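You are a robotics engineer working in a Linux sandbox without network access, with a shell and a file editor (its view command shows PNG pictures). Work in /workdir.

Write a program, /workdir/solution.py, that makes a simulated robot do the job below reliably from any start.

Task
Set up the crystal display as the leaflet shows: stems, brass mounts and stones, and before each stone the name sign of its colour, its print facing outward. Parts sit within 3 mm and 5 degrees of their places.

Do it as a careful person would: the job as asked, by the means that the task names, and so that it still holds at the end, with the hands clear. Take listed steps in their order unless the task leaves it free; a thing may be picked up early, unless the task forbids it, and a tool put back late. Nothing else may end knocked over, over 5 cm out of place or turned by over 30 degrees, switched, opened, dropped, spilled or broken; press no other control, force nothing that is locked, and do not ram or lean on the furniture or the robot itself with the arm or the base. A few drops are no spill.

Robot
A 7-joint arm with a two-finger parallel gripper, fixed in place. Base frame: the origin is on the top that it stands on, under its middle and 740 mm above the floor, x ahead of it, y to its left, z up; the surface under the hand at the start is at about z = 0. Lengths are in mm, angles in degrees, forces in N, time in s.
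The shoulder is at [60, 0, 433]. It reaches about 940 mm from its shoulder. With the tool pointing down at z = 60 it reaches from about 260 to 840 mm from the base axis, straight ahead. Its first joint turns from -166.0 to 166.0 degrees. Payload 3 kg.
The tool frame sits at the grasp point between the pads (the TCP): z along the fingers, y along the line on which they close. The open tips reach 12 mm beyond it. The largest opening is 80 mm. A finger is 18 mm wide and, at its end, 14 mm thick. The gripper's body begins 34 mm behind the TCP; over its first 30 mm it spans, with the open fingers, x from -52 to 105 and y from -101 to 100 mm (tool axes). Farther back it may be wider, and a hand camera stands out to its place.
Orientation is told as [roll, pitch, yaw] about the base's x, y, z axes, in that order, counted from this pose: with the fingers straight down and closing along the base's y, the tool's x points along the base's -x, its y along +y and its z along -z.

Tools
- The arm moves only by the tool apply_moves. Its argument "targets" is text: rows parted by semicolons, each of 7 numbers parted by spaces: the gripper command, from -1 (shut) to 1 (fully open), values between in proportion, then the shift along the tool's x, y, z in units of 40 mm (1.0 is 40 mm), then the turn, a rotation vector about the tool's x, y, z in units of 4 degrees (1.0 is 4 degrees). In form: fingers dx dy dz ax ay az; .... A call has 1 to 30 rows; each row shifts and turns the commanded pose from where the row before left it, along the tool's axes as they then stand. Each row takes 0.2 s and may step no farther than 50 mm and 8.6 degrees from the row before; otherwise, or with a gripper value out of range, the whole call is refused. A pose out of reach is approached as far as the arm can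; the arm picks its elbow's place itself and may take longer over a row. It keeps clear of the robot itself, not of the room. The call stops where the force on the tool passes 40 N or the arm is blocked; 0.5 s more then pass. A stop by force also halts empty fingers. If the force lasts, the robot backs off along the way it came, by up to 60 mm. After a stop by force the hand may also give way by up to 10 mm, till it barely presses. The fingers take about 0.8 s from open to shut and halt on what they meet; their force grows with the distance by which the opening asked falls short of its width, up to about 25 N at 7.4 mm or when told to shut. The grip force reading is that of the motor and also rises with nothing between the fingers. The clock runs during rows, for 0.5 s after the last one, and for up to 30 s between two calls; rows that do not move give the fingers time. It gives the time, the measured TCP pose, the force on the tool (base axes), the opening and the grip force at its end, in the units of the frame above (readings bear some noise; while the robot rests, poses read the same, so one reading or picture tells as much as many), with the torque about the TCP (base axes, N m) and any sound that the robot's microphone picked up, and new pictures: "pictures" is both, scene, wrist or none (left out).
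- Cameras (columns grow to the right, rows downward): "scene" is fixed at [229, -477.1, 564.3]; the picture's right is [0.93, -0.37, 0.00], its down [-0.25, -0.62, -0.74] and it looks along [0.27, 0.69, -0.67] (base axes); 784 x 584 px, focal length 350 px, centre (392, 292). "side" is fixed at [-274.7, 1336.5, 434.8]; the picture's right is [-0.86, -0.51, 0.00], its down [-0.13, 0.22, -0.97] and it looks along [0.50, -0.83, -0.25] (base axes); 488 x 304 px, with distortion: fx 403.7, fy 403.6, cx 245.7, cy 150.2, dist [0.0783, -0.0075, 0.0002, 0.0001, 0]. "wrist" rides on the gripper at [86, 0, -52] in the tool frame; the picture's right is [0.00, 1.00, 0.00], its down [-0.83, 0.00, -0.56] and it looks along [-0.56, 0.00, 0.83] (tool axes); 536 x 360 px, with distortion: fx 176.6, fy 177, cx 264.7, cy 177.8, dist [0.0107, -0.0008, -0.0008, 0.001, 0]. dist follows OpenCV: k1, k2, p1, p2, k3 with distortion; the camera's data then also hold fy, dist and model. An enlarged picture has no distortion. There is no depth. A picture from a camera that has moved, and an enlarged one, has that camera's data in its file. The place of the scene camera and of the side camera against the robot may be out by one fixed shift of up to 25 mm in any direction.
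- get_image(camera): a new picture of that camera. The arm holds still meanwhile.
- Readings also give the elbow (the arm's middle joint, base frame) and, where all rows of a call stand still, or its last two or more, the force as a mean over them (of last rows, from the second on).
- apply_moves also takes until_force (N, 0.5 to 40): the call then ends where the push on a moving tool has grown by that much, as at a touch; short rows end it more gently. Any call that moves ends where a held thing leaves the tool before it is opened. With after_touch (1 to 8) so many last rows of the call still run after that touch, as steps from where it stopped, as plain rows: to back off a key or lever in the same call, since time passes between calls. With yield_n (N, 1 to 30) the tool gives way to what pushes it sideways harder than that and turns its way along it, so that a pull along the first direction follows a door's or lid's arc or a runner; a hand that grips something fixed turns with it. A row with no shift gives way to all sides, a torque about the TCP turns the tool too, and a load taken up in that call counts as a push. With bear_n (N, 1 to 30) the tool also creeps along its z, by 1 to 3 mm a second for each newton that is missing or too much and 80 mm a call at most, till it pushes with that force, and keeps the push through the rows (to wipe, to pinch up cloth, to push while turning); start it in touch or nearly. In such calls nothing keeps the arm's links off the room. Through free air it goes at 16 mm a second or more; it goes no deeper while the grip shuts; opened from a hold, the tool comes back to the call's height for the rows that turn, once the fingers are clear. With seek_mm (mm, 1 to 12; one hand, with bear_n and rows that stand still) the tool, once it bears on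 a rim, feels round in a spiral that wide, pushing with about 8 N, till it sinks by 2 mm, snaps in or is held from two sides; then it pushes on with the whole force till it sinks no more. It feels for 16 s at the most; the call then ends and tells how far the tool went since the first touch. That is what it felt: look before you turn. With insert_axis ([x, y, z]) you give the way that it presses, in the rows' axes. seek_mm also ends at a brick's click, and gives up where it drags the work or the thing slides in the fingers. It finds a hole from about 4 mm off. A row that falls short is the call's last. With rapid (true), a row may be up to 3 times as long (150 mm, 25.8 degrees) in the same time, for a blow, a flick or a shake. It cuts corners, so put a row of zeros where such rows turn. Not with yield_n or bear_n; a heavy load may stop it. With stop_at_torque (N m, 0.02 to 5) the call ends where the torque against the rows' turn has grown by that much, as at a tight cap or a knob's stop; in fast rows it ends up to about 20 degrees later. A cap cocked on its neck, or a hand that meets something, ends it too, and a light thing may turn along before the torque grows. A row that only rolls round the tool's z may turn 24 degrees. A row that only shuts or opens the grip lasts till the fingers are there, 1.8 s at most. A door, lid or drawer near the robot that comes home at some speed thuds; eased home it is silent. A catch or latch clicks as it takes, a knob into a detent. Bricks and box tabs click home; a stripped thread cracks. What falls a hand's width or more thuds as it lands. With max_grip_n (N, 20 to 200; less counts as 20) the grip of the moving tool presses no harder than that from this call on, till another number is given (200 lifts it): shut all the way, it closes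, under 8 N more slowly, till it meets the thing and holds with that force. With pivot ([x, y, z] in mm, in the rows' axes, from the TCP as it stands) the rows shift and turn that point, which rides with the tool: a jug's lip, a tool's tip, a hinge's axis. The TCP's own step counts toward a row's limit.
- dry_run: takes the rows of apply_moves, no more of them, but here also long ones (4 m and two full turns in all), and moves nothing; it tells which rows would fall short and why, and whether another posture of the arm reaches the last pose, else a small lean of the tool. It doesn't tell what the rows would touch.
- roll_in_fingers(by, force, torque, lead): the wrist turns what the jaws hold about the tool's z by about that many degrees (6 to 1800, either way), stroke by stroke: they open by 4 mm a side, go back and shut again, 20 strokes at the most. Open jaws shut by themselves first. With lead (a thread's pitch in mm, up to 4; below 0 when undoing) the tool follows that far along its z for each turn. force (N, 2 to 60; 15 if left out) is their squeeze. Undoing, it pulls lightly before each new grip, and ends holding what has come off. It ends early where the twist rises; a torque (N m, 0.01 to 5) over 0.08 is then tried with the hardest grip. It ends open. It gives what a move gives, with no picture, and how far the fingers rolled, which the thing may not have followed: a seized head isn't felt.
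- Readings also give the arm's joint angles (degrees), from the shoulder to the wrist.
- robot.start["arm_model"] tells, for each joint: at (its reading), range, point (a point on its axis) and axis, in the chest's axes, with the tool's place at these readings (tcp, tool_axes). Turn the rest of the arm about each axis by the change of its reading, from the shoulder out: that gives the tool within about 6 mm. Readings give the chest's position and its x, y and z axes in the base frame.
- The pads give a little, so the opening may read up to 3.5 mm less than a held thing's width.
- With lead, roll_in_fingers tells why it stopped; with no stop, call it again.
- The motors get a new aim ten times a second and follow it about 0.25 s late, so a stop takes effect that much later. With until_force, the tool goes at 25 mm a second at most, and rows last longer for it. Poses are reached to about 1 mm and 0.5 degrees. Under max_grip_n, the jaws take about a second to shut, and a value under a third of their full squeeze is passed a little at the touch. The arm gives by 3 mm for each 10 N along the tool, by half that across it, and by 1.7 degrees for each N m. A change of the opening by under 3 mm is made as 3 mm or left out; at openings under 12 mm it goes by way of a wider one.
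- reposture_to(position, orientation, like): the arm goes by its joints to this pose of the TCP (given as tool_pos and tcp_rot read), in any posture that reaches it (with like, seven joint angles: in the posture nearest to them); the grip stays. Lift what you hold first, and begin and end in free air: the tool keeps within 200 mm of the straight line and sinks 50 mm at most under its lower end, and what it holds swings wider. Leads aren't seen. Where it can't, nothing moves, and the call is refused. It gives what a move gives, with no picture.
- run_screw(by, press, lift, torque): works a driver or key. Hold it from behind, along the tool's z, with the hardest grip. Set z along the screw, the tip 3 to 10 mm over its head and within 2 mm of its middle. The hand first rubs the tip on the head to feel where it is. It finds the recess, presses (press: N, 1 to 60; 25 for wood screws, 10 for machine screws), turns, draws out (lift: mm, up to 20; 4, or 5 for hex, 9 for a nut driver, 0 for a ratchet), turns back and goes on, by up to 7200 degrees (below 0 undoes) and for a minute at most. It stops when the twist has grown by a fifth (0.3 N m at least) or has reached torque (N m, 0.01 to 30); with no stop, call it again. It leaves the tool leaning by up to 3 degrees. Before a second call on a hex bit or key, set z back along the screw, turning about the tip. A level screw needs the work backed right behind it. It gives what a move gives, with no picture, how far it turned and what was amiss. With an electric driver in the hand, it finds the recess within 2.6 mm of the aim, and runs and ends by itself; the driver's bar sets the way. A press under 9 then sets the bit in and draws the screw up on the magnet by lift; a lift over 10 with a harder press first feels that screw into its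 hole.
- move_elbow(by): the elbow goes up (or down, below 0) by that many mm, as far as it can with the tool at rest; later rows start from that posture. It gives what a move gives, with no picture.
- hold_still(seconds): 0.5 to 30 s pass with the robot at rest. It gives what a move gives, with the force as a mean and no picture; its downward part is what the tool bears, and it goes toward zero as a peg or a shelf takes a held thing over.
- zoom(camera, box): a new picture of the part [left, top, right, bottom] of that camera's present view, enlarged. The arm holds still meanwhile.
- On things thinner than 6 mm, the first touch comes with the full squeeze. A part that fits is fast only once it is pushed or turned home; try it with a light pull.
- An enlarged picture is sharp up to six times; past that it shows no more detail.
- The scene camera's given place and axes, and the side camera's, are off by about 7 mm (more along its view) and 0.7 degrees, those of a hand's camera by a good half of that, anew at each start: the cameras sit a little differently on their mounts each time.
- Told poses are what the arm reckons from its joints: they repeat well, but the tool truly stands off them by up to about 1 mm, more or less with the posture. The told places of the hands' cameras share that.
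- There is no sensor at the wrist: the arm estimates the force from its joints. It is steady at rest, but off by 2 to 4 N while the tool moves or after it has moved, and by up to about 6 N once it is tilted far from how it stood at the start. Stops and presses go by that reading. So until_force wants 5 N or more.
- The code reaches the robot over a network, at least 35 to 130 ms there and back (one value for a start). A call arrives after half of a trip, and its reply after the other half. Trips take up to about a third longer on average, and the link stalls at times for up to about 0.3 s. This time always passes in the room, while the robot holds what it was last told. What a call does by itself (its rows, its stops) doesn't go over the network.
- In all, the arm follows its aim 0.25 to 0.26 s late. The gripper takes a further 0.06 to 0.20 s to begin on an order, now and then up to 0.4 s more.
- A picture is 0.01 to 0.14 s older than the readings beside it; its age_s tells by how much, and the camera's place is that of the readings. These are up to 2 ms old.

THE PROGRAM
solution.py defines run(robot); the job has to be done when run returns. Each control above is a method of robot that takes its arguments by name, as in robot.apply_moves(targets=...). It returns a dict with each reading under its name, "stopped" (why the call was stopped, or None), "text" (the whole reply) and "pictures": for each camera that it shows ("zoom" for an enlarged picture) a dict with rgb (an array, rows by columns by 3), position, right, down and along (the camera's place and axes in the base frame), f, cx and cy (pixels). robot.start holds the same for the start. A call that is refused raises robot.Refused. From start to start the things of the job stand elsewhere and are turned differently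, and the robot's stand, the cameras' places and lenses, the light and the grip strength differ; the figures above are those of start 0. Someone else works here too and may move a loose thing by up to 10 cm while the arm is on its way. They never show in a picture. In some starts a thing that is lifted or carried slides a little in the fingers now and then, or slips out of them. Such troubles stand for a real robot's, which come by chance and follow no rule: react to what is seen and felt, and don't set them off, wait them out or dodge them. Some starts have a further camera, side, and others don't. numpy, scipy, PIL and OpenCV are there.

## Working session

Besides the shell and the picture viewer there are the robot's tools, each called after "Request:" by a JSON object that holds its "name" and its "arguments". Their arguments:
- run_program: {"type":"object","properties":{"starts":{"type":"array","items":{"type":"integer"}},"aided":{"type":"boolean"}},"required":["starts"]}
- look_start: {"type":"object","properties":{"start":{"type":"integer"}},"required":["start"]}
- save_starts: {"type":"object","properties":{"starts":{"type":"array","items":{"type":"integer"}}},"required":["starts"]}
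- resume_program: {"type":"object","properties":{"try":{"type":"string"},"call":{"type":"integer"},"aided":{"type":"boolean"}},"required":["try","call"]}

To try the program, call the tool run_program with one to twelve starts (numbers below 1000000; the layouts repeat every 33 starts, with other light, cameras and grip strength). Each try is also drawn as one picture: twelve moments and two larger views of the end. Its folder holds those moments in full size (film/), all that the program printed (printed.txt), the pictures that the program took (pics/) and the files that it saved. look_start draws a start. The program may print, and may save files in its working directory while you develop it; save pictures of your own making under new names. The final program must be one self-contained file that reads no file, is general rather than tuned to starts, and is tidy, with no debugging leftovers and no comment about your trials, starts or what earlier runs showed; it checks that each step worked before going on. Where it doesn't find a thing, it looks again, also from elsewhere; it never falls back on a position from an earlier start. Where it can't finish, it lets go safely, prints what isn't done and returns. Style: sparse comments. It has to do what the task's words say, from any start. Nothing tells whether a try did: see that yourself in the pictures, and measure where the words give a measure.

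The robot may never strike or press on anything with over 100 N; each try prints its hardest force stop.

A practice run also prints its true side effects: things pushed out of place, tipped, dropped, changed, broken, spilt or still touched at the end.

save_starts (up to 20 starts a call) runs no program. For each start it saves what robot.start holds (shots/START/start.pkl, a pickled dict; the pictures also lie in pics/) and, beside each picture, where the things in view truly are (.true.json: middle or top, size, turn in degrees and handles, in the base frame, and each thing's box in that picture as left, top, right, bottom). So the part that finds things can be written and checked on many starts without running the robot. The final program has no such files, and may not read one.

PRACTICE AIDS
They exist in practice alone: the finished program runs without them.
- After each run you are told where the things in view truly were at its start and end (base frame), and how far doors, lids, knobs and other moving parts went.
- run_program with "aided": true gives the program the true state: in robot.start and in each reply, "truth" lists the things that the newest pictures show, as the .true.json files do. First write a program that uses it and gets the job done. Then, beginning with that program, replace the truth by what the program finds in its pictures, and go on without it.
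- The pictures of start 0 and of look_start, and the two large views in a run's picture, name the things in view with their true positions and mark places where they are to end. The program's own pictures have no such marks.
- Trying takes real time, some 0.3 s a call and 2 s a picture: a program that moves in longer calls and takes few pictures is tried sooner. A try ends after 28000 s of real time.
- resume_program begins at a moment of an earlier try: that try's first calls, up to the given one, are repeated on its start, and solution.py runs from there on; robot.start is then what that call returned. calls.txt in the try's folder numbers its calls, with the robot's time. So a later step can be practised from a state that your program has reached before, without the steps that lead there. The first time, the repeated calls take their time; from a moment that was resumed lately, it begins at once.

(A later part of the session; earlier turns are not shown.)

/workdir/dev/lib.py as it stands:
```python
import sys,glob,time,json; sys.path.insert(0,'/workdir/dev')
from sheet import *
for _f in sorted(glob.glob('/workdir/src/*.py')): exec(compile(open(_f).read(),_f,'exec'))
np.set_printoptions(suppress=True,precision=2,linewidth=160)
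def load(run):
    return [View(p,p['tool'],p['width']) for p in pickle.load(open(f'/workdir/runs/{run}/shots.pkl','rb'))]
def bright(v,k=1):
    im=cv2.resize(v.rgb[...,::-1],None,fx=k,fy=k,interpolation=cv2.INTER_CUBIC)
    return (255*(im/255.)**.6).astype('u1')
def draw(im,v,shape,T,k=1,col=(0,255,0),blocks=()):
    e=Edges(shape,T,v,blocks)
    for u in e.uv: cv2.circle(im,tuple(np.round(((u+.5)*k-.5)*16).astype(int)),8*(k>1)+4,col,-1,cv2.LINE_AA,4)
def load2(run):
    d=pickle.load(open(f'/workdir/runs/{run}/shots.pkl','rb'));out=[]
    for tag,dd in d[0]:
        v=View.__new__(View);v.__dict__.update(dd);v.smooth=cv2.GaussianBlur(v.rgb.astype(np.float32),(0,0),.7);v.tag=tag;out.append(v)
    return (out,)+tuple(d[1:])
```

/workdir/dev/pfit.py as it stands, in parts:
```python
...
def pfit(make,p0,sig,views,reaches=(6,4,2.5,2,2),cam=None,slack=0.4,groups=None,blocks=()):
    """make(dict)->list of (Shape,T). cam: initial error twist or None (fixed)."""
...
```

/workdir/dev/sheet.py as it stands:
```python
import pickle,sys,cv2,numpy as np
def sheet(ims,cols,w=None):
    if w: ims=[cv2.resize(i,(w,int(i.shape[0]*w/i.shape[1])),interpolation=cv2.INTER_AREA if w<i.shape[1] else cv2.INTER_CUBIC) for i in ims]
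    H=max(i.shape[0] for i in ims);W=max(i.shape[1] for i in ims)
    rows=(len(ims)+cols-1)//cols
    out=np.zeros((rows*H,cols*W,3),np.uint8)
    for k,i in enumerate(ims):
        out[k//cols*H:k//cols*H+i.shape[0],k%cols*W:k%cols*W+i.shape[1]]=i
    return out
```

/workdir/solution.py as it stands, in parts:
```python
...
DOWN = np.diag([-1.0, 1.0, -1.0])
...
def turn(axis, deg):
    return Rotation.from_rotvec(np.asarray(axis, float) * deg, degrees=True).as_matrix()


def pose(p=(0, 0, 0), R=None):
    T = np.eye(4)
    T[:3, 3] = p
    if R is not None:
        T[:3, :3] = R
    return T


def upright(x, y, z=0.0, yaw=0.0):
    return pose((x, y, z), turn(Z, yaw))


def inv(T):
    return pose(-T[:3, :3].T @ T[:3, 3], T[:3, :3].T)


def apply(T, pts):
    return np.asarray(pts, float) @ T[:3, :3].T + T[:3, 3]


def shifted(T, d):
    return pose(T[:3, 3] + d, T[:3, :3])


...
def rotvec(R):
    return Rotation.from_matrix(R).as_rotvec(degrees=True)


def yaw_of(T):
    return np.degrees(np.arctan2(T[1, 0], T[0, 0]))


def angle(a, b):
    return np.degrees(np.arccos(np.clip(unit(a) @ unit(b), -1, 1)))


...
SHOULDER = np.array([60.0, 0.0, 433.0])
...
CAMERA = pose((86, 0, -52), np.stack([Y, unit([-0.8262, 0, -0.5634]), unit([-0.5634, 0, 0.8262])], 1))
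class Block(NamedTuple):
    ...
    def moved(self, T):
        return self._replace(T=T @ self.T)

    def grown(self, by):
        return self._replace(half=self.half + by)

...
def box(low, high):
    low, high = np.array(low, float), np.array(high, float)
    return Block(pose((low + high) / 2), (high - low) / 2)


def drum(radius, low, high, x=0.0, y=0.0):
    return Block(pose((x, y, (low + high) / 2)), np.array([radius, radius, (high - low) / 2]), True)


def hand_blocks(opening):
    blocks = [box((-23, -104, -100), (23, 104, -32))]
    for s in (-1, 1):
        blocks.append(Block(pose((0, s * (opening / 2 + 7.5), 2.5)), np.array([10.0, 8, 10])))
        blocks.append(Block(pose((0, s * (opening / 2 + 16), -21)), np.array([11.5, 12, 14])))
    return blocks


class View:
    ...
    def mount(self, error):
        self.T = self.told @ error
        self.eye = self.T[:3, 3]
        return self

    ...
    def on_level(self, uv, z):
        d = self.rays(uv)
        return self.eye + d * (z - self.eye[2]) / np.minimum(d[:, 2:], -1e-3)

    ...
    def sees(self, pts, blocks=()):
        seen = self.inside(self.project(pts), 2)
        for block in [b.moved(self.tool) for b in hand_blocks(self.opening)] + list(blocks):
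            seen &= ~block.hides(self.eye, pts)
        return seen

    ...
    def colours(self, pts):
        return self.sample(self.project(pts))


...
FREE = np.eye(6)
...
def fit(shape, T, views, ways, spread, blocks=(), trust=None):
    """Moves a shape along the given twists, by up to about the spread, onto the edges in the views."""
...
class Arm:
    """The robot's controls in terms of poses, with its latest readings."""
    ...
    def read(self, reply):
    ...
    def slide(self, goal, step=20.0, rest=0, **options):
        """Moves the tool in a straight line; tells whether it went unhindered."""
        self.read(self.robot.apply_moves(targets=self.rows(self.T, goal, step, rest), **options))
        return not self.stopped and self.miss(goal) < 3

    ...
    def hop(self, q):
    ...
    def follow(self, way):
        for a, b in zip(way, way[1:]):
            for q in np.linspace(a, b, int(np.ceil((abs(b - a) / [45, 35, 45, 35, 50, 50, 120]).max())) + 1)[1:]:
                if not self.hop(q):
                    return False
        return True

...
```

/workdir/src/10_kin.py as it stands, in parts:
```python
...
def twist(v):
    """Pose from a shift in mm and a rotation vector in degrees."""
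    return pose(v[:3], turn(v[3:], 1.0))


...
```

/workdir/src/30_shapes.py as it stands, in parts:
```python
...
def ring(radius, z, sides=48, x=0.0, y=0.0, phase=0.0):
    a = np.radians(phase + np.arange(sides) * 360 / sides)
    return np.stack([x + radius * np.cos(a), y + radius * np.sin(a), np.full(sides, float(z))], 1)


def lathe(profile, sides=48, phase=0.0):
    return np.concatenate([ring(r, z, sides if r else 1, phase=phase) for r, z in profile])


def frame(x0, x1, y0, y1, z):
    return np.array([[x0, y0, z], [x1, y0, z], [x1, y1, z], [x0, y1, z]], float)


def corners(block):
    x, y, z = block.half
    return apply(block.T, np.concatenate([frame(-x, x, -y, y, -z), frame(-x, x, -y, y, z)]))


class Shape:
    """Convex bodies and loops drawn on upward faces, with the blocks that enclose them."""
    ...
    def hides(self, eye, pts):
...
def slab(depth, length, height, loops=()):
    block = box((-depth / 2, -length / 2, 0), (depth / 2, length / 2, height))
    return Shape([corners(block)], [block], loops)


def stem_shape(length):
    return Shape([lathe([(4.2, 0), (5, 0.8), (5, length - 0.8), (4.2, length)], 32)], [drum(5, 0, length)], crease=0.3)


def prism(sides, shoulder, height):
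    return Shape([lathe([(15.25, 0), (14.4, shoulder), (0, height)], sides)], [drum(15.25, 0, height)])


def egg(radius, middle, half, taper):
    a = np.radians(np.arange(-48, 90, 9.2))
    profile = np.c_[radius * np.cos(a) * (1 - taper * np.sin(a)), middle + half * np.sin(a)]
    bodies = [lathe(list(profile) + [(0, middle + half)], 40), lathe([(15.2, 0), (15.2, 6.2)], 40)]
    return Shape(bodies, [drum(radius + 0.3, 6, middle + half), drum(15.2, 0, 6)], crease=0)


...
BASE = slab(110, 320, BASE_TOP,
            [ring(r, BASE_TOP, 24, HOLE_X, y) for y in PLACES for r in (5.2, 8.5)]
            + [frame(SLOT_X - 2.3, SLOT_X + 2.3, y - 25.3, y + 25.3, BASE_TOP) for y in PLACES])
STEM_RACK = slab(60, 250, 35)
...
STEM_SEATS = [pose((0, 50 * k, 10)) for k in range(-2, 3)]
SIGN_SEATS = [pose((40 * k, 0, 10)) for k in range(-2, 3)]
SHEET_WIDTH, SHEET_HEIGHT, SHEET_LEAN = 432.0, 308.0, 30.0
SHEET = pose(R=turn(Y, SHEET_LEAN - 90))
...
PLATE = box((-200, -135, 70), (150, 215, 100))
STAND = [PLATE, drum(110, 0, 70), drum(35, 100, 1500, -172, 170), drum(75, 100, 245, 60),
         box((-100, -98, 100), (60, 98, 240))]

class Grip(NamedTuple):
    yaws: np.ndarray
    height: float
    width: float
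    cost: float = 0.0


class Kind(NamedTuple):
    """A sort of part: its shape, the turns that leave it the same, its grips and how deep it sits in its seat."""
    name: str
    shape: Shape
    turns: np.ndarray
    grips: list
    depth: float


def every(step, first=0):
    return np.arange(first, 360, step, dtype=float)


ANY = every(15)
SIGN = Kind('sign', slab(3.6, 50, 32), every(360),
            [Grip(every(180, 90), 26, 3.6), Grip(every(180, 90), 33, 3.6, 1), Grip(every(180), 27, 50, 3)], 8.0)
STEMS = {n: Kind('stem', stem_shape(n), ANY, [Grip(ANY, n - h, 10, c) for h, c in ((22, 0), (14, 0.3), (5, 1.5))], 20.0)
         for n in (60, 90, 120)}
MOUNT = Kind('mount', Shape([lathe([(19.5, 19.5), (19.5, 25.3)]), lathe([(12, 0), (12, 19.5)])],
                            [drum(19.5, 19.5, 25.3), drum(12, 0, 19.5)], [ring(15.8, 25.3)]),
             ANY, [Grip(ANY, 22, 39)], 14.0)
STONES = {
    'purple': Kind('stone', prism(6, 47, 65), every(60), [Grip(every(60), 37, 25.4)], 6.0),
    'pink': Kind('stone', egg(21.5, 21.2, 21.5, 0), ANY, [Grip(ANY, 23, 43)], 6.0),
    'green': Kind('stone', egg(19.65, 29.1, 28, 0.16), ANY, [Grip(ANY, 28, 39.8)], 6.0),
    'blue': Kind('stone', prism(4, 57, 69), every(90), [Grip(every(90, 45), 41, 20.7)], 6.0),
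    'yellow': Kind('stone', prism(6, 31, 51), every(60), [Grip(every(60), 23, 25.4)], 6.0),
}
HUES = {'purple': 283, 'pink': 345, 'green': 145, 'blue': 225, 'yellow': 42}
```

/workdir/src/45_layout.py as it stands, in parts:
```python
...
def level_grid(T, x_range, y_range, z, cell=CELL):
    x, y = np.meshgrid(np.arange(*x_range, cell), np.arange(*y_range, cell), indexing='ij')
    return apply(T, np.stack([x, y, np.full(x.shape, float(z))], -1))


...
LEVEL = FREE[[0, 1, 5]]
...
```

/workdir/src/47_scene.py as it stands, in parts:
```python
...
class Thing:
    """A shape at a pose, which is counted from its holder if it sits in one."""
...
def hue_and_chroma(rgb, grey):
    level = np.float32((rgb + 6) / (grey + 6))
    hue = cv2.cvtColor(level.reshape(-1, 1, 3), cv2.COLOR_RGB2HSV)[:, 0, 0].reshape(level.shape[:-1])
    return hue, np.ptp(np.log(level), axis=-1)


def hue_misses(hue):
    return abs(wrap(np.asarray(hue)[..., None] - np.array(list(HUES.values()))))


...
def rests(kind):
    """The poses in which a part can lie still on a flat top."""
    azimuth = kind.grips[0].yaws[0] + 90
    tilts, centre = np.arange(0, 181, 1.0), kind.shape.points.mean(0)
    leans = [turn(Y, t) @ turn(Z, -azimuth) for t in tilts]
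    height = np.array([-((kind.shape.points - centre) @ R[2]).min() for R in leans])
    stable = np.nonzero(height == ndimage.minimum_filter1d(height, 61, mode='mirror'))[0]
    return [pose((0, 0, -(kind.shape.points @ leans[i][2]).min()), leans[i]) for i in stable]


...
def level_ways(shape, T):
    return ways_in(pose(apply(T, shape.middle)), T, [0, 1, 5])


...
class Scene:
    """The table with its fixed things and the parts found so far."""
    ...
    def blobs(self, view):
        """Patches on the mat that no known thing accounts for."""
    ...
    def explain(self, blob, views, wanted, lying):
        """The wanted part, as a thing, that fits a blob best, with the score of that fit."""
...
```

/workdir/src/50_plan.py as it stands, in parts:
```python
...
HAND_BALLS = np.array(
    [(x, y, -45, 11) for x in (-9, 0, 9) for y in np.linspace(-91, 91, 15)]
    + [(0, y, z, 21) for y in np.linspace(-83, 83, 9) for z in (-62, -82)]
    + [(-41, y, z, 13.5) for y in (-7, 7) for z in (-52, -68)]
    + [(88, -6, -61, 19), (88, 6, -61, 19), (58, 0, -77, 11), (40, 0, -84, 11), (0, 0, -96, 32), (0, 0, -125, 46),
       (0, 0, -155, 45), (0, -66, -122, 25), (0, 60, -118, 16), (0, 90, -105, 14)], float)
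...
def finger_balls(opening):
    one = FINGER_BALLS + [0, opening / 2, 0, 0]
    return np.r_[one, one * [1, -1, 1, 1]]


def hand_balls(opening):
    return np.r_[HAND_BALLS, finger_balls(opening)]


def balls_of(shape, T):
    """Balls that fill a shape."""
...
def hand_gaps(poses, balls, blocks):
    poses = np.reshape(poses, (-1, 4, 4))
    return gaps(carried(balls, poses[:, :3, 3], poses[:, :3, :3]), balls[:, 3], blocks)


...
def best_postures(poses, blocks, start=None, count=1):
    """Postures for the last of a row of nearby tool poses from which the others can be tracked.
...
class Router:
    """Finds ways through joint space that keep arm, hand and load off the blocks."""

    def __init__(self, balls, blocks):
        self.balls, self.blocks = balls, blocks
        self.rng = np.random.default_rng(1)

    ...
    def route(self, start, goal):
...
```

```bash
cd /workdir && python - <<'E'
s=open('src/30_shapes.py').read()
s=s[:s.index('class Grip(NamedTuple)')]+'''class Grip(NamedTuple):
    """Where the fingers close: their turn about the part's axis, their height on it and the width there."""
    yaw: float
    height: float
    width: float
    cost: float = 0.0


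class Kind(NamedTuple):
    """A sort of part: its shape, the turns that leave it the same, its grips and how deep it sits in its seat."""
    name: str
    shape: Shape
    turns: np.ndarray
    grips: list
    depth: float


def every(step):
    return np.arange(0, 360, step, dtype=float)


ANY = every(15)
SIGN = Kind('sign', slab(3.6, 50, 32), every(360),
            [Grip(yaw + flip, height, width, cost) for flip in (0, 180)
             for yaw, height, width, cost in ((90, 26, 3.6, 0), (90, 33, 3.6, 1.5), (0, 27, 50, 3))], 8.0)
STEMS = {n: Kind('stem', stem_shape(n), ANY, [Grip(0, n - h, 10, c) for h, c in ((22, 0), (14, 0.3), (5, 1.5))], 20.0)
         for n in (60, 90, 120)}
MOUNT = Kind('mount', Shape([lathe([(19.5, 19.5), (19.5, 25.3)]), lathe([(12, 0), (12, 19.5)])],
                            [drum(19.5, 19.5, 25.3), drum(12, 0, 19.5)], [ring(15.8, 25.3)]),
             ANY, [Grip(0, 22, 39)], 14.0)
STONES = {
    'purple': Kind('stone', prism(6, 47, 65), every(60), [Grip(0, 37, 25.4)], 6.0),
    'pink': Kind('stone', egg(21.5, 21.2, 21.5, 0), ANY, [Grip(0, 23, 43)], 6.0),
    'green': Kind('stone', egg(19.65, 29.1, 28, 0.16), ANY, [Grip(0, 28, 39.8)], 6.0),
    'blue': Kind('stone', prism(4, 57, 69), every(90), [Grip(45, 41, 20.7)], 6.0),
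    'yellow': Kind('stone', prism(6, 31, 51), every(60), [Grip(0, 23, 25.4)], 6.0),
}
HUES = {'purple': 280, 'pink': 352, 'green': 140, 'blue': 226, 'yellow': 42}
'''
open('src/30_shapes.py','w').write(s)
s=open('src/47_scene.py').read()
s=s.replace("azimuth = kind.grips[0].yaws[0] + 90","azimuth = kind.grips[0].yaw + 90")
open('src/47_scene.py','w').write(s)
E
cat > src/55_grasp.py <<'E'


# ---------------------------------------------------------------- choosing grasps

OVERHEAD = box((-3000, -3000, -100), (3000, 3000, 66))
TILTS = (0, 10, -10, 20, -20, 30, -30, 40, -40, 50, -50, 60, -60)
HOVER = 22.0


def for_hand(blocks):
    """The robot holds its hand a little off its own stand."""
    return [b.grown(8) if b is PLATE else b for b in blocks]


def shortfall(gap, enough):
    return np.maximum(0, 1 - gap / enough) ** 2


def within_reach(poses):
    wrist = poses[:, :3, 3] - 207 * poses[:, :3, 2]
    return np.linalg.norm(wrist - SHOULDER, axis=1) < 810


class Visit(NamedTuple):
    """How the tool takes or sets down a part; both ways lead from that spot out into free air."""
    cost: float
    turn: float
    at: np.ndarray
    empty: list
    loaded: list
    q_empty: np.ndarray
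    q_loaded: np.ndarray


class Site:
    """A pose at which a part is taken or set down, among the things around it."""

    def __init__(self, scene, part, T, rise, margin, seat=None):
        self.kind, self.T, self.rise, self.margin, self.seat = part.kind, T, rise, margin, seat
        self.solid = scene.blocks(part) + scene.room
        self.blocks = for_hand(self.solid)
        self.own = [b.moved(T) for b in part.shape.blocks]

    def leg(self, start, way, balls, load, blocks):
        """The end of a straight way out into free air, its least clearance and its length."""
        steps = np.arange(0, 230, 10.0)
        poses = np.array([shifted(start, way * s) for s in steps])
        gap, free = hand_gaps(poses, balls, blocks), hand_gaps(poses, balls, [OVERHEAD])
        if load is not None:
            gap = np.minimum(gap, hand_gaps(poses, load, self.solid))
            free = np.minimum(free, hand_gaps(poses, load, [OVERHEAD]))
        k = np.argmax(np.minimum(np.minimum(gap, free), 22) * (steps > 10) - 0.03 * steps)
        return poses[k], gap[:k + 1].min(), steps[k] / 300 + 2 * shortfall(min(gap[k], free[k]), 20)

    def hidden(self, tool, held):
        """How much of the seat the camera can't see from a tool pose."""
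        pts = self.seat + ring(12, 0, 8)
        eye = (tool @ CAMERA)[:3, 3]
        blocks = [b.moved(tool @ held) for b in self.kind.shape.blocks] + [b.grown(-1) for b in self.solid]
        return np.any([b.hides(eye, pts) for b in blocks], 0).mean()

    def ways(self, at, held, width):
        spread = hand_balls(width + 2 * self.margin)
        depth = -apply(held, self.kind.shape.points)[:, 2].min()
        back, risen = shifted(at, -(depth + 20) * at[:3, 2]), shifted(at, self.rise * Z)
        shut, load = hand_balls(width), balls_of(self.kind.shape, held)
        gap = min(hand_gaps(np.linspace(at, back, 6), spread, self.blocks).min(),
                  hand_gaps(np.linspace(at, risen, 6), shut, self.blocks).min())
        if gap < 1:
            return None
        cost, paths = 0.0, []
        for start, balls, carry, blocks in ((back, spread, None, self.blocks + self.own),
                                            (risen, shut, load, self.blocks)):
            options = []
            for way in (Z, -at[:3, 2])[:1 + (at[2, 2] > -0.995)]:
                end, least, price = self.leg(start, way, balls, carry, blocks)
                if carry is not None and self.seat is not None:
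                    price += 3 * min(self.hidden(T, held) for T in (start, end)) ** 2
                if least > 1:
                    options.append((price + 2 * shortfall(least, 6), [start, end]))
            if not options:
                return None
            price, path = min(options, key=lambda o: o[0])
            cost, paths = cost + price, paths + [path]
        return cost, paths

    def visit(self, held, width, start=None, avoid=(), limit=np.inf):
        """The best way to hold the part here, with the part at the pose held in the tool."""
        poses = np.array([self.T @ upright(0, 0, 0, t) @ inv(held) for t in self.kind.turns])
        body = hand_gaps(poses, HAND_BALLS, self.blocks)
        fingers = hand_gaps(poses, finger_balls(width + 2 * self.margin), self.blocks)
        costs = 3 * shortfall(body, 10) + shortfall(body, 30) + 2 * shortfall(fingers, 5)
        fine = (body > 2.5) & (fingers > 1) & within_reach(poses) & (hand_gaps(poses, HAND_BALLS, self.own) > 1.5)
        ranked = []
        for i in np.nonzero(fine & (costs < limit))[0]:
            if not any(np.allclose(poses[i, :3, :3], R, atol=0.1) for R in avoid):
                found = best_postures([poses[i]], self.solid, start)
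                if found:
                    ranked.append((costs[i] + found[0][0], i))
        best, tried = None, 0
        for floor, i in sorted(ranked):
            if floor > (best.cost if best else limit) or tried == 4:
                break
            ways = self.ways(poses[i], held, width)
            if not ways:
                continue
            price, (empty, loaded) = ways
            chain = [poses[i]] + empty + empty[:1] + [poses[i]] + loaded
            for effort, trail in best_postures(chain, self.solid, start):
                tried += 1
                if not best or costs[i] + price + effort < best.cost:
                    best = Visit(costs[i] + price + effort, self.kind.turns[i], poses[i], empty, loaded,
                                 trail[2], trail[-1])
        return best


class Transfer(NamedTuple):
    cost: float
    grip: Grip
    held: np.ndarray
    take: Visit
    leave: Visit


def plan_transfer(source, target, start=None, avoid=()):
    """The best grasp that serves at both sites."""
    options = [(grip.cost + (tilt / 30) ** 2, grip, tilt) for grip in source.kind.grips for tilt in TILTS]
    best = None
    for price, grip, tilt in sorted(options, key=lambda o: o[0]):
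        limit = best.cost - price - 0.7 if best else np.inf
        if limit < 0.7:
            break
        held = inv(pose(grip.height * Z, turn(Z, grip.yaw) @ turn(Y, tilt) @ DOWN))
        take = source.visit(held, grip.width, start, avoid, limit)
        leave = take and target.visit(held, grip.width, take.q_loaded, avoid, limit - take.cost + 0.7)
        if leave and (not best or price + take.cost + leave.cost < best.cost):
            best = Transfer(price + take.cost + leave.cost, grip, held, take, leave)
    return best


def plan_view(scene, pts, distance, start, balls, facing=None):
    """A posture from which the camera sees some points from about that far, looking along facing if given."""
    middle, blocks = pts.mean(0), scene.blocks() + scene.room
    options = []
    for yaw in every(30):
        for tilt in (-30, -10, 10, 30):
            R = turn(Z, yaw) @ turn(Y, tilt) @ DOWN
            sight = R @ turn(Y, -38) @ Z
            for scale in (1, 1.35):
                T = pose(middle - sight * distance * scale - R @ CAMERA[:3, 3], R)
                wish = angle(sight, -Z) / 70 if facing is None else angle(sight, facing) / 15
                options.append((wish ** 2 + 3 * (scale - 1), T))
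    poses = np.array([T for _, T in options])
    fine = within_reach(poses) & (hand_gaps(poses, balls, for_hand(blocks) + [OVERHEAD]) > 22)
    best = np.inf, None
    for cost, T in sorted((o for o, ok in zip(options, fine) if ok), key=lambda o: o[0]):
        eye = (T @ CAMERA)[:3, 3]
        cost += 8 * np.any([b.grown(-1).hides(eye, pts) for b in blocks], 0).mean()
        if cost < best[0] - 0.3:
            for effort, trail in best_postures([T], blocks, start):
                best = min(best, (cost + effort, trail[0]), key=lambda b: b[0])
    return best[1]
E
cat > src/70_job.py <<'E'


# ---------------------------------------------------------------- looking over the table

class Trouble(Exception):
    """A step did not work as planned."""


SURVEY = np.array([0, -34, 0, 142, 0, 82, 0.0])


class Surveyor:
    """Moves the wrist camera about and keeps the scene up to date."""

    def __init__(self, robot):
        self.arm = Arm(robot)
        self.scene, self.views = None, []
        self.part = self.held = None

    def balls(self):
        balls = hand_balls(self.arm.opening)
        return np.r_[balls, balls_of(self.part.shape, self.held)] if self.part else balls

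    def travel(self, q):
        for _ in range(4):
            blocks = for_hand(self.scene.blocks(self.part)) + self.scene.room
            way = Router(self.balls(), blocks, [OVERHEAD]).route(self.arm.q, q)
            if way and self.arm.follow(way):
                return
            if self.arm.stopped:
                raise Trouble('stopped on the way: %s' % self.arm.stopped)
            self.arm.slide(shifted(self.arm.T, 30 * Z), until_force=15)
        raise Trouble('found no way')

    def see(self, pts, distance=260.0, facing=None, stay=0.0, wide=False):
        """A picture of some points; the arm stays if it sees them from within stay mm."""
        eye = self.arm.T @ CAMERA
        c = apply(inv(eye), pts)
        blocks = [b.moved(self.arm.T).grown(4) for b in hand_blocks(self.arm.opening)] + STAND
        if not ((abs(c[:, :2]) < c[:, 2:] * [1.4, 0.95]).all() and np.linalg.norm(c, axis=1).mean() < stay
                and not any(b.hides(eye[:3, 3], pts).any() for b in blocks)):
            q = plan_view(self.scene, pts, distance, self.arm.q, self.balls(), facing)
            if q is None:
                raise Trouble('found no place to look from')
            self.travel(q)
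        return self.arm.look(None if wide else pts)

    def survey(self):
        arm = self.arm
        heading = np.degrees(np.arctan2(*(arm.T[:3, 3] - SHOULDER)[1::-1]))
        arm.hop(np.r_[heading, SURVEY[1:]])
        for k, heading in enumerate(np.linspace(-90, 90, 7)[::1 if heading < 0 else -1]):
            if arm.hop(np.r_[heading, SURVEY[1:]]):
                self.views.append(arm.look())
        self.scene = Scene(self.views)

    def calibrate(self):
        base = self.scene.base
        views = [self.see(base.points, 260, base.T[:3, :3] @ way)
                 for way in ((1, 0, -2), (0, 1, -2), (-1, 0, -2), (0, -1, -2))]
        views += sorted(self.views, key=lambda v: angle(v.T[:3, 2], base.middle - v.eye))[:2]
        for spread in ((12, 12, 8, 3), (2, 2, 2, 1)):
            fits = [fit(BASE, base.T, [v], FREE[[0, 1, 2, 5]], spread, STAND) for v in views]
            good = [k for k, f in enumerate(fits) if f.score > 0.45]
            if len(good) < 3:
                raise Trouble('the base is not where it seemed')
            self.arm.error, base.T = calibrate([views[k] for k in good], [fits[k].T for k in good],
                                               self.arm.error, STAND)
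            for view in self.views + views:
                view.mount(self.arm.error)
        self.scene = Scene(self.views + views[:4])
        self.scene.base.T = base.T

    def refit(self, thing, views, spread, blocks=None):
        blocks = self.scene.blocks(thing) if blocks is None else blocks
        return fit(thing.shape, thing.T, views, level_ways(thing.shape, thing.T), spread, blocks)

    def count_stems(self):
        rack = self.scene.stem_rack
        tops = apply(rack.T, frame(-30, 30, -110, 110, 135))
        across = rack.T[:3, 0] * np.sign(rack.T[:3, 0] @ (rack.middle - SHOULDER))
        view = self.see(np.r_[rack.points, tops], 300, across - 1.2 * Z)
        rack.T = self.refit(rack, [view], (8, 8, 3)).T
        for seat in STEM_SEATS:
            options = []
            for kind in STEMS.values():
                found = fit(kind.shape, rack.T @ seat, [view], FREE[[0, 1, 3, 4]], (1, 1, 1, 1), rack.blocks)
                options.append(((found.score - 0.4) * (kind.shape.height - 15), kind))
            merit, kind = max(options, key=lambda o: o[0])
            print('stem', [round(o[0], 1) for o in options])
            self.scene.parts.append(Thing(kind.shape, seat, kind, holder=rack))

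    def count_signs(self):
        rack = self.scene.sign_rack
        if rack.T[:3, 0] @ self.scene.table[:3, 0] < 0:
            rack.T = rack.T @ upright(0, 0, 0, 180)
        signs = [Thing(SIGN.shape, seat, SIGN, holder=rack) for seat in SIGN_SEATS]
        self.scene.parts += signs
        view = self.see(np.concatenate([t.points for t in signs + [rack]]), 300, rack.T[:3, 0] - 1.1 * Z)
        rack.T = self.refit(rack, [view], (8, 8, 3)).T
        misses = np.array([self.print_misses(sign, view) for sign in signs])
        print(misses.round())
        for i, k in zip(*optimize.linear_sum_assignment(misses)):
            signs[i].colour = list(HUES)[k]

    def print_misses(self, sign, view):
        y, z = np.meshgrid(np.linspace(-20, 20, 21), np.linspace(15, 28, 8))
        pts = apply(sign.T, np.c_[np.full(y.size, -2), y.ravel(), z.ravel()])
        pts = pts[view.sees(pts, self.scene.blocks(sign))]
        if len(pts) < 10:
            return np.full(len(HUES), 60.0)
        hue, chroma = hue_and_chroma(view.colours(pts), self.scene.mat)
        return np.median(hue_misses(hue[chroma >= np.median(chroma)]), 0)

    def missing(self):
        """The loose parts whose place is not known, as kind and colour."""
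        parts = self.scene.parts
        wanted = [(kind, colour) for colour, kind in STONES.items() if not any(p.kind is kind for p in parts)]
        return wanted + [(MOUNT, None)] * (sum(p.kind is MOUNT for p in parts) < 5)

    def gather(self, views):
        """Takes a closer look at whatever stands on the mat unaccounted for."""
        scene, spots = self.scene, []
        kinds = [(MOUNT, None)] + [(kind, colour) for colour, kind in STONES.items()]
        for blob in sorted((b for v in views for b in scene.blobs(v)), key=lambda b: b.grain):
            spot = blob.view.on_level(blob.uv, 22)[0]
            if all(np.linalg.norm(spot - s) > 35 for _, s in spots):
                score, thing = scene.explain(blob, views, kinds, False)
                if score > 0.12:
                    spots.append((score, thing.middle))
        for _, spot in sorted(spots, key=lambda s: (s[0] < 0.28, np.arctan2(s[1][1], s[1][0]))):
            if not self.missing():
                return
            view = self.see(spot + corners(box((-45, -45, -25), (45, 45, 40))), 330, stay=600)
            for blob in scene.blobs(view):
                score, thing = scene.explain(blob, [view], kinds, False)
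                print('blob', blob.colour, '%.2f' % score, thing, thing.T[:3, 3].round(1), round(yaw_of(thing.T)))
                if score > 0.45 and any(thing.kind is kind for kind, _ in self.missing()):
                    scene.parts.append(thing)
E
python - <<'E'
s=open('src/50_plan.py').read()
s=s.replace('''    def __init__(self, balls, blocks):
        self.balls, self.blocks = balls, blocks
''','''    def __init__(self, balls, blocks, below):
        self.balls, self.blocks = balls, blocks + below
''')
open('src/50_plan.py','w').write(s)
E
cat > dev/e6.py <<'E'
import pickle,time
_look=Arm.look;SHOTS=[]
def look(self,around=None,border=1.15):
    v=_look(self,around,border);d=v.__dict__.copy();del d['smooth'];SHOTS.append(('',d));return v
Arm.look=look
def run(robot):
    t=time.time();S=Surveyor(robot)
    try:
        S.survey();print('survey',time.time()-t)
        S.calibrate();print('cal',time.time()-t,S.arm.error[:3,3],rotvec(S.arm.error[:3,:3]),S.scene.base.T[:3,3],yaw_of(S.scene.base.T))
        L=S.scene.leaflet
        S.see(apply(L.T@SHEET,frame(0,SHEET_HEIGHT/2,-SHEET_WIDTH/2,SHEET_WIDTH/2,0)),330,L.T[:3,0]-0.9*Z);print('leaflet',len(SHOTS)-1,time.time()-t)
        S.count_stems();S.count_signs();print('racks',time.time()-t)
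        S.gather(S.views);print('done',time.time()-t,robot.start['clock'],S.arm.reply['clock'],[(k.name,c) for k,c in S.missing()])
    except Exception:
        import traceback;print(traceback.format_exc())
    sc=S.scene
    pickle.dump((SHOTS,S.arm.error,dict(table=sc.table,half=sc.half,mat=sc.mat,things=[t.T for t in sc.things],parts=[(p.kind.name,p.shape.height,p.colour,p.T) for p in sc.parts])),open('shots.pkl','wb'))
    print('\n'*3000)
E
cat src/*.py dev/e6.py > solution.py && python -c "import solution"
```

```text
(no output)
```

Request:
{"name": "run_program", "arguments": {"starts": [0,7]}}

```text
start 0: the program ran to its end; ended at 85 s after 60 calls; force stops 0; side effects: none; picture: runs/008_start0/film.png
truly, at the start (base frame, mm): short brass stem middle [435.0, 438.0, 42.0], turned -89.0 degrees; brass mount middle [207.0, 419.0, 13.0], turned -126.0 degrees; purple amethyst stone middle [151.0, -256.0, 33.0], turned -136.0 degrees; purple name sign middle [317.0, -65.0, 28.0], turned -95.0 degrees; medium brass stem middle [434.0, 538.0, 57.0], turned -89.0 degrees; brass mount middle [310.0, 667.0, 13.0], turned -10.0 degrees; pink rose quartz stone middle [445.0, -210.0, 22.0], turned -93.0 degrees; pink name sign middle [396.0, -73.0, 28.0], turned -95.0 degrees; long brass stem middle [434.0, 588.0, 72.0], turned -89.0 degrees; brass mount middle [164.0, 537.0, 13.0], turned -126.0 degrees; green malachite stone middle [405.0, -331.0, 29.0], turned 68.0 degrees; green name sign middle [237.0, -58.0, 28.0], turned -95.0 degrees; medium brass stem middle [436.0, 388.0, 57.0], turned -89.0 degrees; brass mount middle [531.0, 617.0, 13.0], turned -121.0 degrees; blue lapis stone middle [244.0, -230.0, 35.0], turned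 173.0 degrees; blue name sign middle [357.0, -69.0, 28.0], turned -95.0 degrees
truly, at the end (base frame, mm): short brass stem middle [435.0, 438.0, 42.0], turned -89.0 degrees; brass mount middle [207.0, 419.0, 13.0], turned -126.0 degrees; purple amethyst stone middle [151.0, -256.0, 33.0], turned -136.0 degrees; purple name sign middle [317.0, -65.0, 28.0], turned -95.0 degrees; medium brass stem middle [434.0, 538.0, 57.0], turned -89.0 degrees; brass mount middle [310.0, 667.0, 13.0], turned -10.0 degrees; pink rose quartz stone middle [445.0, -210.0, 22.0], turned -93.0 degrees; pink name sign middle [396.0, -73.0, 28.0], turned -95.0 degrees; long brass stem middle [434.0, 588.0, 72.0], turned -89.0 degrees; brass mount middle [164.0, 537.0, 13.0], turned -126.0 degrees; green malachite stone middle [405.0, -331.0, 29.0], turned 68.0 degrees; green name sign middle [237.0, -58.0, 28.0], turned -95.0 degrees; medium brass stem middle [436.0, 388.0, 57.0], turned -89.0 degrees; brass mount middle [531.0, 617.0, 13.0], turned -121.0 degrees; blue lapis stone middle [244.0, -230.0, 35.0], turned 173.0 degrees; blue name sign middle [357.0, -69.0, 28.0], turned -95.0 degrees

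start 7: the program ran to its end; ended at 96 s after 60 calls; force stops 0; side effects: none; picture: runs/008_start7/film.png
truly, at the start (base frame, mm): short brass stem middle [752.0, 176.0, 42.0], turned -136.0 degrees; brass mount middle [457.0, 280.0, 13.0], turned -157.0 degrees; purple amethyst stone middle [175.0, -283.0, 33.0], turned 51.0 degrees; purple name sign middle [331.0, -119.0, 28.0], turned -136.0 degrees; medium brass stem middle [824.0, 245.0, 57.0], turned -136.0 degrees; brass mount middle [437.0, 207.0, 13.0], turned -120.0 degrees; pink rose quartz stone middle [285.0, 77.0, 22.0], turned 99.0 degrees; pink name sign middle [387.0, -177.0, 28.0], turned -136.0 degrees; long brass stem middle [859.0, 280.0, 72.0], turned -136.0 degrees; brass mount middle [635.0, 371.0, 13.0], turned 95.0 degrees; green malachite stone middle [530.0, -36.0, 29.0], turned -6.0 degrees; green name sign middle [276.0, -61.0, 28.0], turned -136.0 degrees; medium brass stem middle [716.0, 141.0, 57.0], turned -136.0 degrees; brass mount middle [813.0, -1.0, 13.0], turned -72.0 degrees; blue lapis stone middle [210.0, -176.0, 35.0], turned -59.0 degrees; blue name sign middle [359.0, -148.0, 28.0], turned -136.0 degrees
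truly, at the end (base frame, mm): short brass stem middle [752.0, 176.0, 42.0], turned -136.0 degrees; brass mount middle [457.0, 280.0, 13.0], turned -157.0 degrees; purple amethyst stone middle [175.0, -283.0, 33.0], turned 51.0 degrees; purple name sign middle [331.0, -119.0, 28.0], turned -136.0 degrees; medium brass stem middle [824.0, 245.0, 57.0], turned -136.0 degrees; brass mount middle [437.0, 207.0, 13.0], turned -120.0 degrees; pink rose quartz stone middle [285.0, 77.0, 22.0], turned 99.0 degrees; pink name sign middle [387.0, -177.0, 28.0], turned -136.0 degrees; long brass stem middle [859.0, 280.0, 72.0], turned -136.0 degrees; brass mount middle [635.0, 371.0, 13.0], turned 95.0 degrees; green malachite stone middle [530.0, -36.0, 29.0], turned -6.0 degrees; green name sign middle [276.0, -61.0, 28.0], turned -136.0 degrees; medium brass stem middle [716.0, 141.0, 57.0], turned -136.0 degrees; brass mount middle [813.0, -1.0, 13.0], turned -72.0 degrees; blue lapis stone middle [210.0, -176.0, 35.0], turned -59.0 degrees; blue name sign middle [359.0, -148.0, 28.0], turned -136.0 degrees
```

```bash
cd /workdir && grep -h . runs/008_start0/printed.txt runs/008_start7/printed.txt; cd dev; cat >> lib.py <<'E'
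def truth(st):
    tr={}
    for f in glob.glob(f'/workdir/shots/{st%33}/pics/*.true.json'):
        for t in json.load(open(f))['things']: tr[tuple(t['centre'])]=t
    return list(tr.values())
E
cat > t7.py <<'E'
from lib import *
ims=[]
for r in ('008_start0','008_start7'):
    V,err,sc=load2(r);ims+=[bright(V[i]) for i in (11,12,13)]
    if r[-1]=='0':
        v=V[11].mount(err);pts=level_grid(sc['things'][0]@SHEET,(0,170),(-216,216),0,.3)
        big=v.colours(pts)[::-1,::-1,::-1].clip(0,255).astype('u1')
s=sheet(ims,3,480);cv2.imwrite('a.png',np.vstack([s,cv2.resize(big,(1440,big.shape[0]))]))
E
python t7.py
```

```text
survey 13.860687971115112
cal 30.788573265075684 [-2.50344416 -2.48530751  8.28583066] [-0.07201223  0.1882362  -0.52921821] [280.59004253 170.10681425   2.24581243] -0.13611815696773402
leaflet 11 35.88845729827881
stem [np.float64(-5.1), np.float64(31.4), np.float64(23.8)]
stem [np.float64(16.7), np.float64(-0.7), np.float64(-11.6)]
stem [np.float64(16.8), np.float64(-2.6), np.float64(-14.1)]
stem [np.float64(10.7), np.float64(31.6), np.float64(12.0)]
stem [np.float64(13.2), np.float64(24.4), np.float64(41.3)]
[[103. 162.  43.  49. 135.]
 [121.  49.  99. 175.   1.]
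 [ 93.  21. 127. 147.  29.]
 [104.  32. 116. 158.  18.]
 [ 86.  14. 134. 140.  36.]]
racks 39.95726156234741
blob purple 0.56 purple stone [ 150.5 -257.4    0. ] 13
blob blue 0.72 blue stone [ 244.  -231.6    0. ] 82
blob yellow 0.72 yellow stone [ 229.4 -175.8    0. ] 23
blob pink 0.30 pink stone [ 445.1 -219.2    0. ] -1
blob green 0.75 green stone [ 405.5 -332.6    0. ] -1
blob pink 0.82 pink stone [ 445.6 -211.3    0. ] -1
blob yellow 0.70 mount [533.  617.4  -0. ] 0
blob yellow 0.81 mount [291.1 439.1  -0. ] 0
blob yellow 0.66 mount [207.6 419.5  -0. ] 0
blob yellow 0.75 mount [164.7 537.6  -0. ] -1
blob yellow 0.81 mount [311.9 667.1  -0. ] 1
done 59.557873249053955 0.0 85.3 []
survey 13.933343887329102
cal 30.90917730331421 [-1.07535845 -0.46016043 -0.40920803] [ 0.17129898 -0.37791127  0.13486555] [459.034162    63.71783301  -4.73663242] -45.0663928321454
leaflet 11 36.79820370674133
stem [np.float64(-7.9), np.float64(-6.6), np.float64(-10.8)]
stem [np.float64(-6.3), np.float64(-19.8), np.float64(-30.7)]
stem [np.float64(-7.4), np.float64(-5.6), np.float64(-16.0)]
stem [np.float64(6.9), np.float64(19.7), np.float64(2.8)]
stem [np.float64(9.0), np.float64(13.3), np.float64(20.0)]
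[[160. 128.  20. 106.  78.]
 [120.  48. 100. 174.   2.]
 [ 17.  55. 155.  71. 105.]
 [ 42. 112. 100.  14. 162.]
 [ 82.  10. 138. 136.  40.]]
racks 42.090972661972046
blob purple 0.64 purple stone [ 174.8 -279.1    0. ] 21
blob blue 0.67 blue stone [ 209.2 -174.1    0. ] 30
blob yellow 0.58 yellow stone [181.4 -84.9   0. ] 42
blob yellow 0.12 mount [  36.6 -132.3    0. ] 0
blob green 0.68 green stone [527.1 -37.1   0. ] 1
blob yellow 0.68 mount [812.9  -3.5  -0. ] 1
blob pink 0.91 pink stone [282.4  75.3   0. ] 0
blob yellow 0.76 mount [606.3 258.4  -0. ] 0
blob yellow 0.58 mount [631.8 367.8  -0. ] 1
blob yellow 0.63 mount [436.8 206.5  -0. ] 0
blob yellow 0.64 mount [456.5 278.1  -0. ] 0
done 63.175615549087524 0.0 95.6 []
```

View /workdir/dev/a.png

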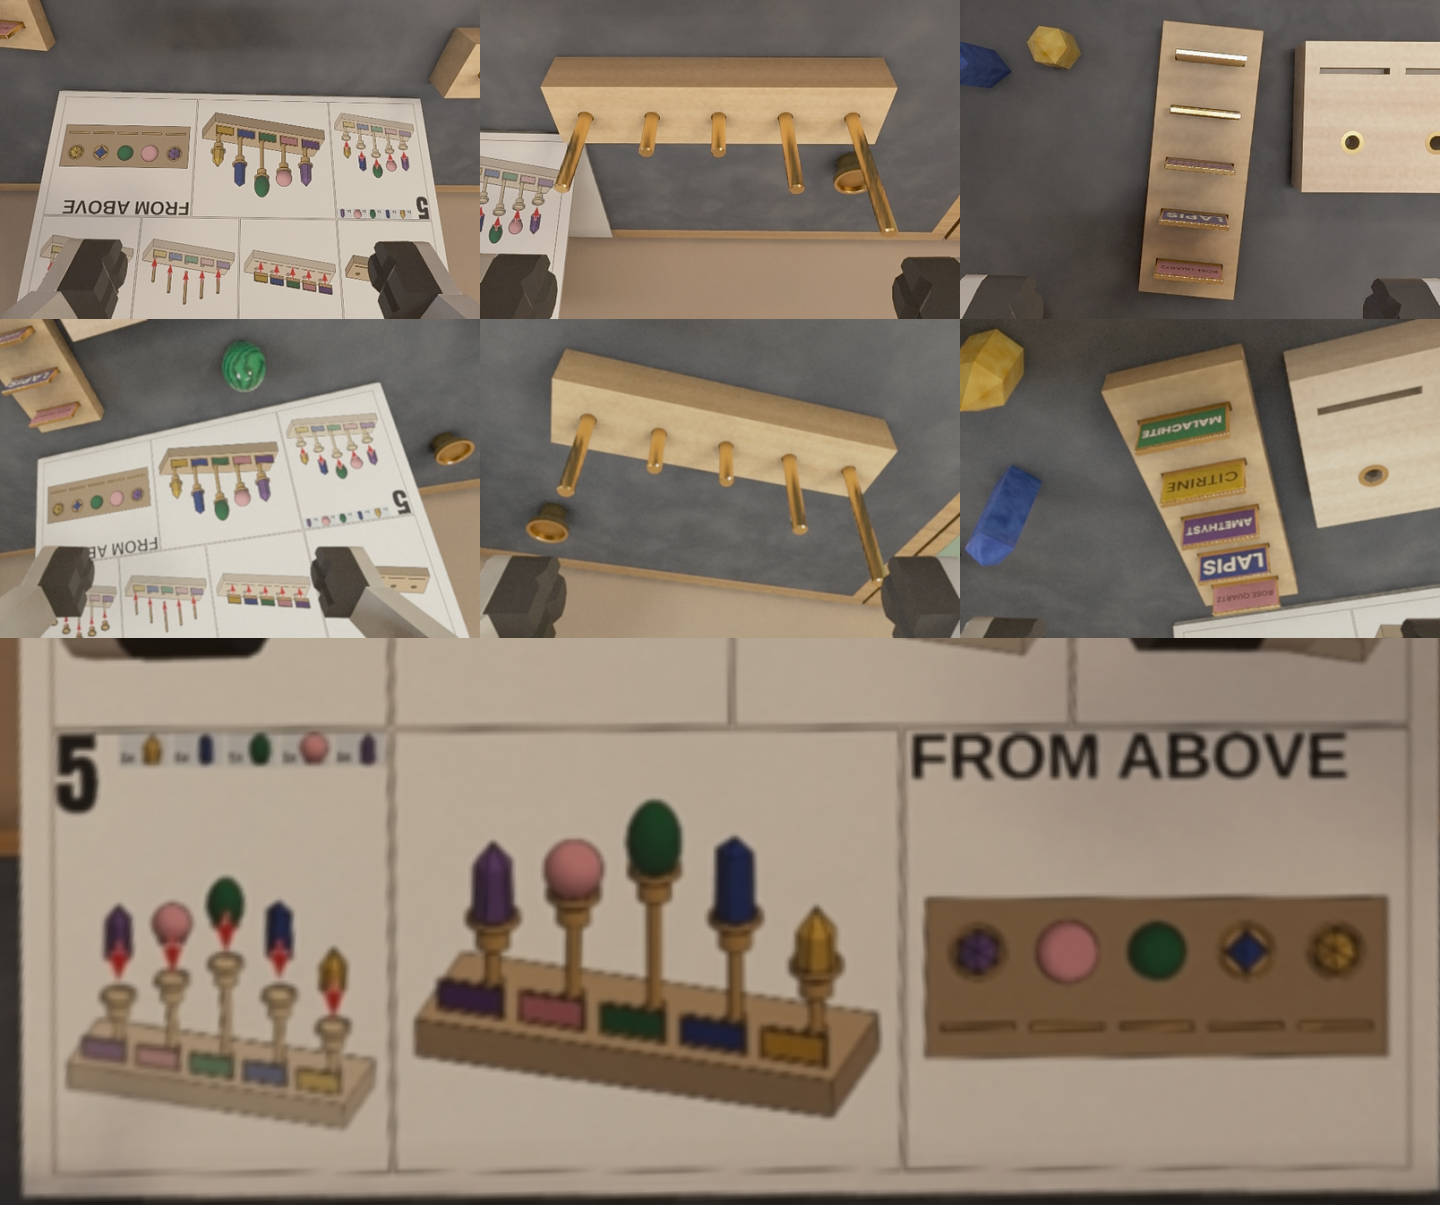

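```bash
cd /workdir/dev && cat > t8.py <<'E'
from pfit import *
for r in ('008_start0','008_start7'):
    V,err,sc=load2(r);T=sc['things'][1];print(r,[int(v.focal[0]) for v in V[:11]])
    B=V[7:11]+V[2:5]
    for v in V: v.mount(err)
    print([ (f.T[:3,3]-T[:3,3]).round(1).tolist()+[round(float(f.score),2)] for f in [fit(BASE,T,[v],FREE[[0,1,2,5]],(3,3,3,1),STAND) for v in B]])
    print([(v.eye-T[:3,3]).round().tolist() for v in B])
    f0=[v.focal.copy() for v in B]
    def mk(p):
        for v,f in zip(B,f0): v.focal=f*(1+p['f']/100)
        return [(BASE,upright(p['x'],p['y'],p['z'],p['yaw']))]
    p0=dict(x=T[0,3],y=T[1,3],z=T[2,3],yaw=yaw_of(T),f=0)
    cam=np.r_[err[:3,3],rotvec(err[:3,:3])]
    for sig in ({'f':.001},{'f':2}):
        p,c,sl=pfit(mk,p0,sig,B,cam=cam,reaches=(3,2,2,2),blocks=STAND)
E
python t8.py
```

```text
008_start0 [176, 176, 176, 176, 176, 176, 176, 479, 239, 325, 243]
[[0.1, -0.3, 0.2, 0.97], [-0.1, 0.1, 0.1, 0.95], [0.0, -0.0, -0.3, 0.96], [0.1, 0.0, -0.0, 0.93], [-0.4, 0.7, 1.3, 0.88], [0.9, -1.1, 0.6, 0.9], [0.7, -1.5, 0.4, 0.76]]
[[-54.0, 0.0, 352.0], [1.0, -36.0, 263.0], [120.0, 4.0, 234.0], [57.0, 109.0, 234.0], [4.0, -44.0, 537.0], [37.0, -173.0, 538.0], [2.0, -301.0, 538.0]]
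{'x': 280.54, 'y': 169.97, 'z': 1.8, 'yaw': -0.04, 'f': -0.0} cam [-2.78 -2.45  8.68 -0.04  0.25 -0.62] rms 0.22 slack [0.17 0.18 0.12]
{'x': 280.51, 'y': 169.95, 'z': 1.7, 'yaw': -0.05, 'f': -0.12} cam [-2.75 -2.48  9.1  -0.04  0.25 -0.61] rms 0.22 slack [0.17 0.17 0.14]
008_start7 [176, 176, 176, 176, 176, 176, 176, 335, 339, 336, 340]
[[0.0, -0.1, -0.3, 0.94], [-0.1, -0.1, 0.2, 0.88], [-0.2, -0.0, -0.0, 0.92], [0.2, 0.1, 0.2, 0.88], [0.9, -0.1, 2.1, 0.81], [-0.3, 0.3, 3.2, 0.85], [0.2, -0.1, 0.9, 0.79]]
[[-107.0, 65.0, 249.0], [-143.0, -80.0, 330.0], [109.0, -57.0, 250.0], [144.0, 88.0, 330.0], [-177.0, -192.0, 553.0], [-143.0, -65.0, 553.0], [-177.0, 65.0, 553.0]]
{'x': 459.1, 'y': 63.74, 'z': -4.76, 'yaw': -44.89, 'f': 0.0} cam [-1.27 -0.59 -0.26  0.16 -0.36 -0.04] rms 0.36 slack [0.14 0.09 0.16]
{'x': 459.12, 'y': 63.76, 'z': -5.09, 'yaw': -44.83, 'f': 0.5} cam [-1.46 -0.74 -1.4   0.15 -0.32 -0.08] rms 0.35 slack [0.13 0.12 0.1 ]
```

```bash
cd /workdir/dev && cat > t8.py <<'E'
from pfit import *
for r in ('008_start0','008_start7'):
    V,err,sc=load2(r);T=sc['things'][1];tr=truth(int(r[9:]))
    def mk(p): return [(BASE,upright(p['x'],p['y'],p['z'],p['yaw']))]
    for B,sig,z in ((V[7:11],{},T[2,3]),(V[7:11],{'z':.01},0),(V[7:11]+V[2:5],{'z':.01},0)):
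        p0=dict(x=T[0,3],y=T[1,3],z=T[2,3],yaw=yaw_of(T))
        cam=np.r_[err[:3,3],rotvec(err[:3,:3])]
        if z==0:
            d=-T[2,3];p0['z']=0;cam[:3]+=V[7].T[:3,:3].T@Z*d
        p,c,sl=pfit(mk,p0,sig,B,cam=cam,reaches=(5,3,2,2,2),blocks=STAND)
        for v in V: v.mount(twist(c))
        out=[]
        for name,h,col,P in sc['parts'][10:]:
            k=STONES.get(col,MOUNT);n=min(tr,key=lambda t:np.hypot(*(t['centre'][:2]-P[:2,3])))
            if np.hypot(*(n['centre'][:2]-P[:2,3]))>8: continue
            v=max([v for v in V[14:] if v.sees(apply(P,k.shape.middle)[None])[0]],key=lambda v:v.focal[0])
            f=fit(k.shape,P,[v],LEVEL,(5,5,5));out.append((f.T[:2,3]-n['centre'][:2]).round(1).tolist())
        print('   ',out)
V,err,sc=load2('008_start7');ims=[]
for i in (7,8,12):
    v=V[i].mount(err);im=bright(v,2);draw(im,v,BASE,sc['things'][1],2);draw(im,v,STEM_RACK,sc['things'][2],2);ims.append(im)
cv2.imwrite('a.png',sheet(ims,3,660))
E
python t8.py
```

```text
{'x': 280.53, 'y': 169.99, 'z': 1.44, 'yaw': -0.12} cam [-2.56 -2.77  9.08 -0.09  0.21 -0.54] rms 0.15 slack [0.07 0.07 0.15]
    [[0.1, -0.3], [0.0, -1.0], [0.4, -1.4], [0.4, -1.3], [1.9, 0.2], [0.6, 0.4], [0.7, 0.3], [1.6, 0.2]]
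{'x': 280.37, 'y': 169.86, 'z': 0.0, 'yaw': -0.18} cam [-2.41 -3.13 10.48 -0.1   0.19 -0.49] rms 0.15 slack [0.11 0.08 0.14]
    [[-0.0, 0.3], [-0.2, -0.1], [-0.0, -1.1], [-0.1, -1.3], [1.7, -0.2], [0.6, 0.4], [0.9, -0.2], [1.1, 0.2]]
{'x': 280.39, 'y': 169.85, 'z': 0.0, 'yaw': 0.0} cam [-2.82 -2.77 10.37 -0.    0.27 -0.66] rms 0.22 slack [0.18 0.19 0.11]
    [[0.1, 0.2], [0.2, -0.2], [-0.1, -0.9], [-0.2, -1.2], [1.5, -0.3], [0.4, 0.2], [0.4, -0.5], [1.0, 0.3]]
{'x': 459.01, 'y': 63.7, 'z': -4.69, 'yaw': -45.01} cam [-1.14 -0.54 -0.46  0.15 -0.37  0.08] rms 0.27 slack [0.1  0.06 0.13]
    [[-0.2, 3.9], [2.9, 5.0], [-2.9, -1.1], [-0.1, -2.4], [-2.5, -1.7], [-3.2, -3.1], [-0.1, -0.6], [-0.4, -2.0]]
{'x': 459.02, 'y': 63.7, 'z': 0.0, 'yaw': -44.99} cam [-1.14  1.41 -4.73  0.15 -0.37  0.06] rms 0.27 slack [0.1  0.06 0.12]
    [[-0.2, 1.7], [-0.3, 1.2], [-1.1, 0.0], [-0.1, -0.4], [-0.6, -0.6], [-1.3, -0.5], [-0.7, -0.3], [-0.9, -0.6]]
{'x': 459.1, 'y': 63.73, 'z': -0.0, 'yaw': -44.89} cam [-1.2   1.39 -4.61  0.16 -0.36 -0.04] rms 0.35 slack [0.14 0.09 0.16]
    [[-0.2, 1.7], [0.2, 1.7], [-1.1, -0.0], [-0.1, -0.5], [-0.7, -0.6], [-1.6, -0.6], [-0.7, -0.6], [-0.9, -1.0]]
```

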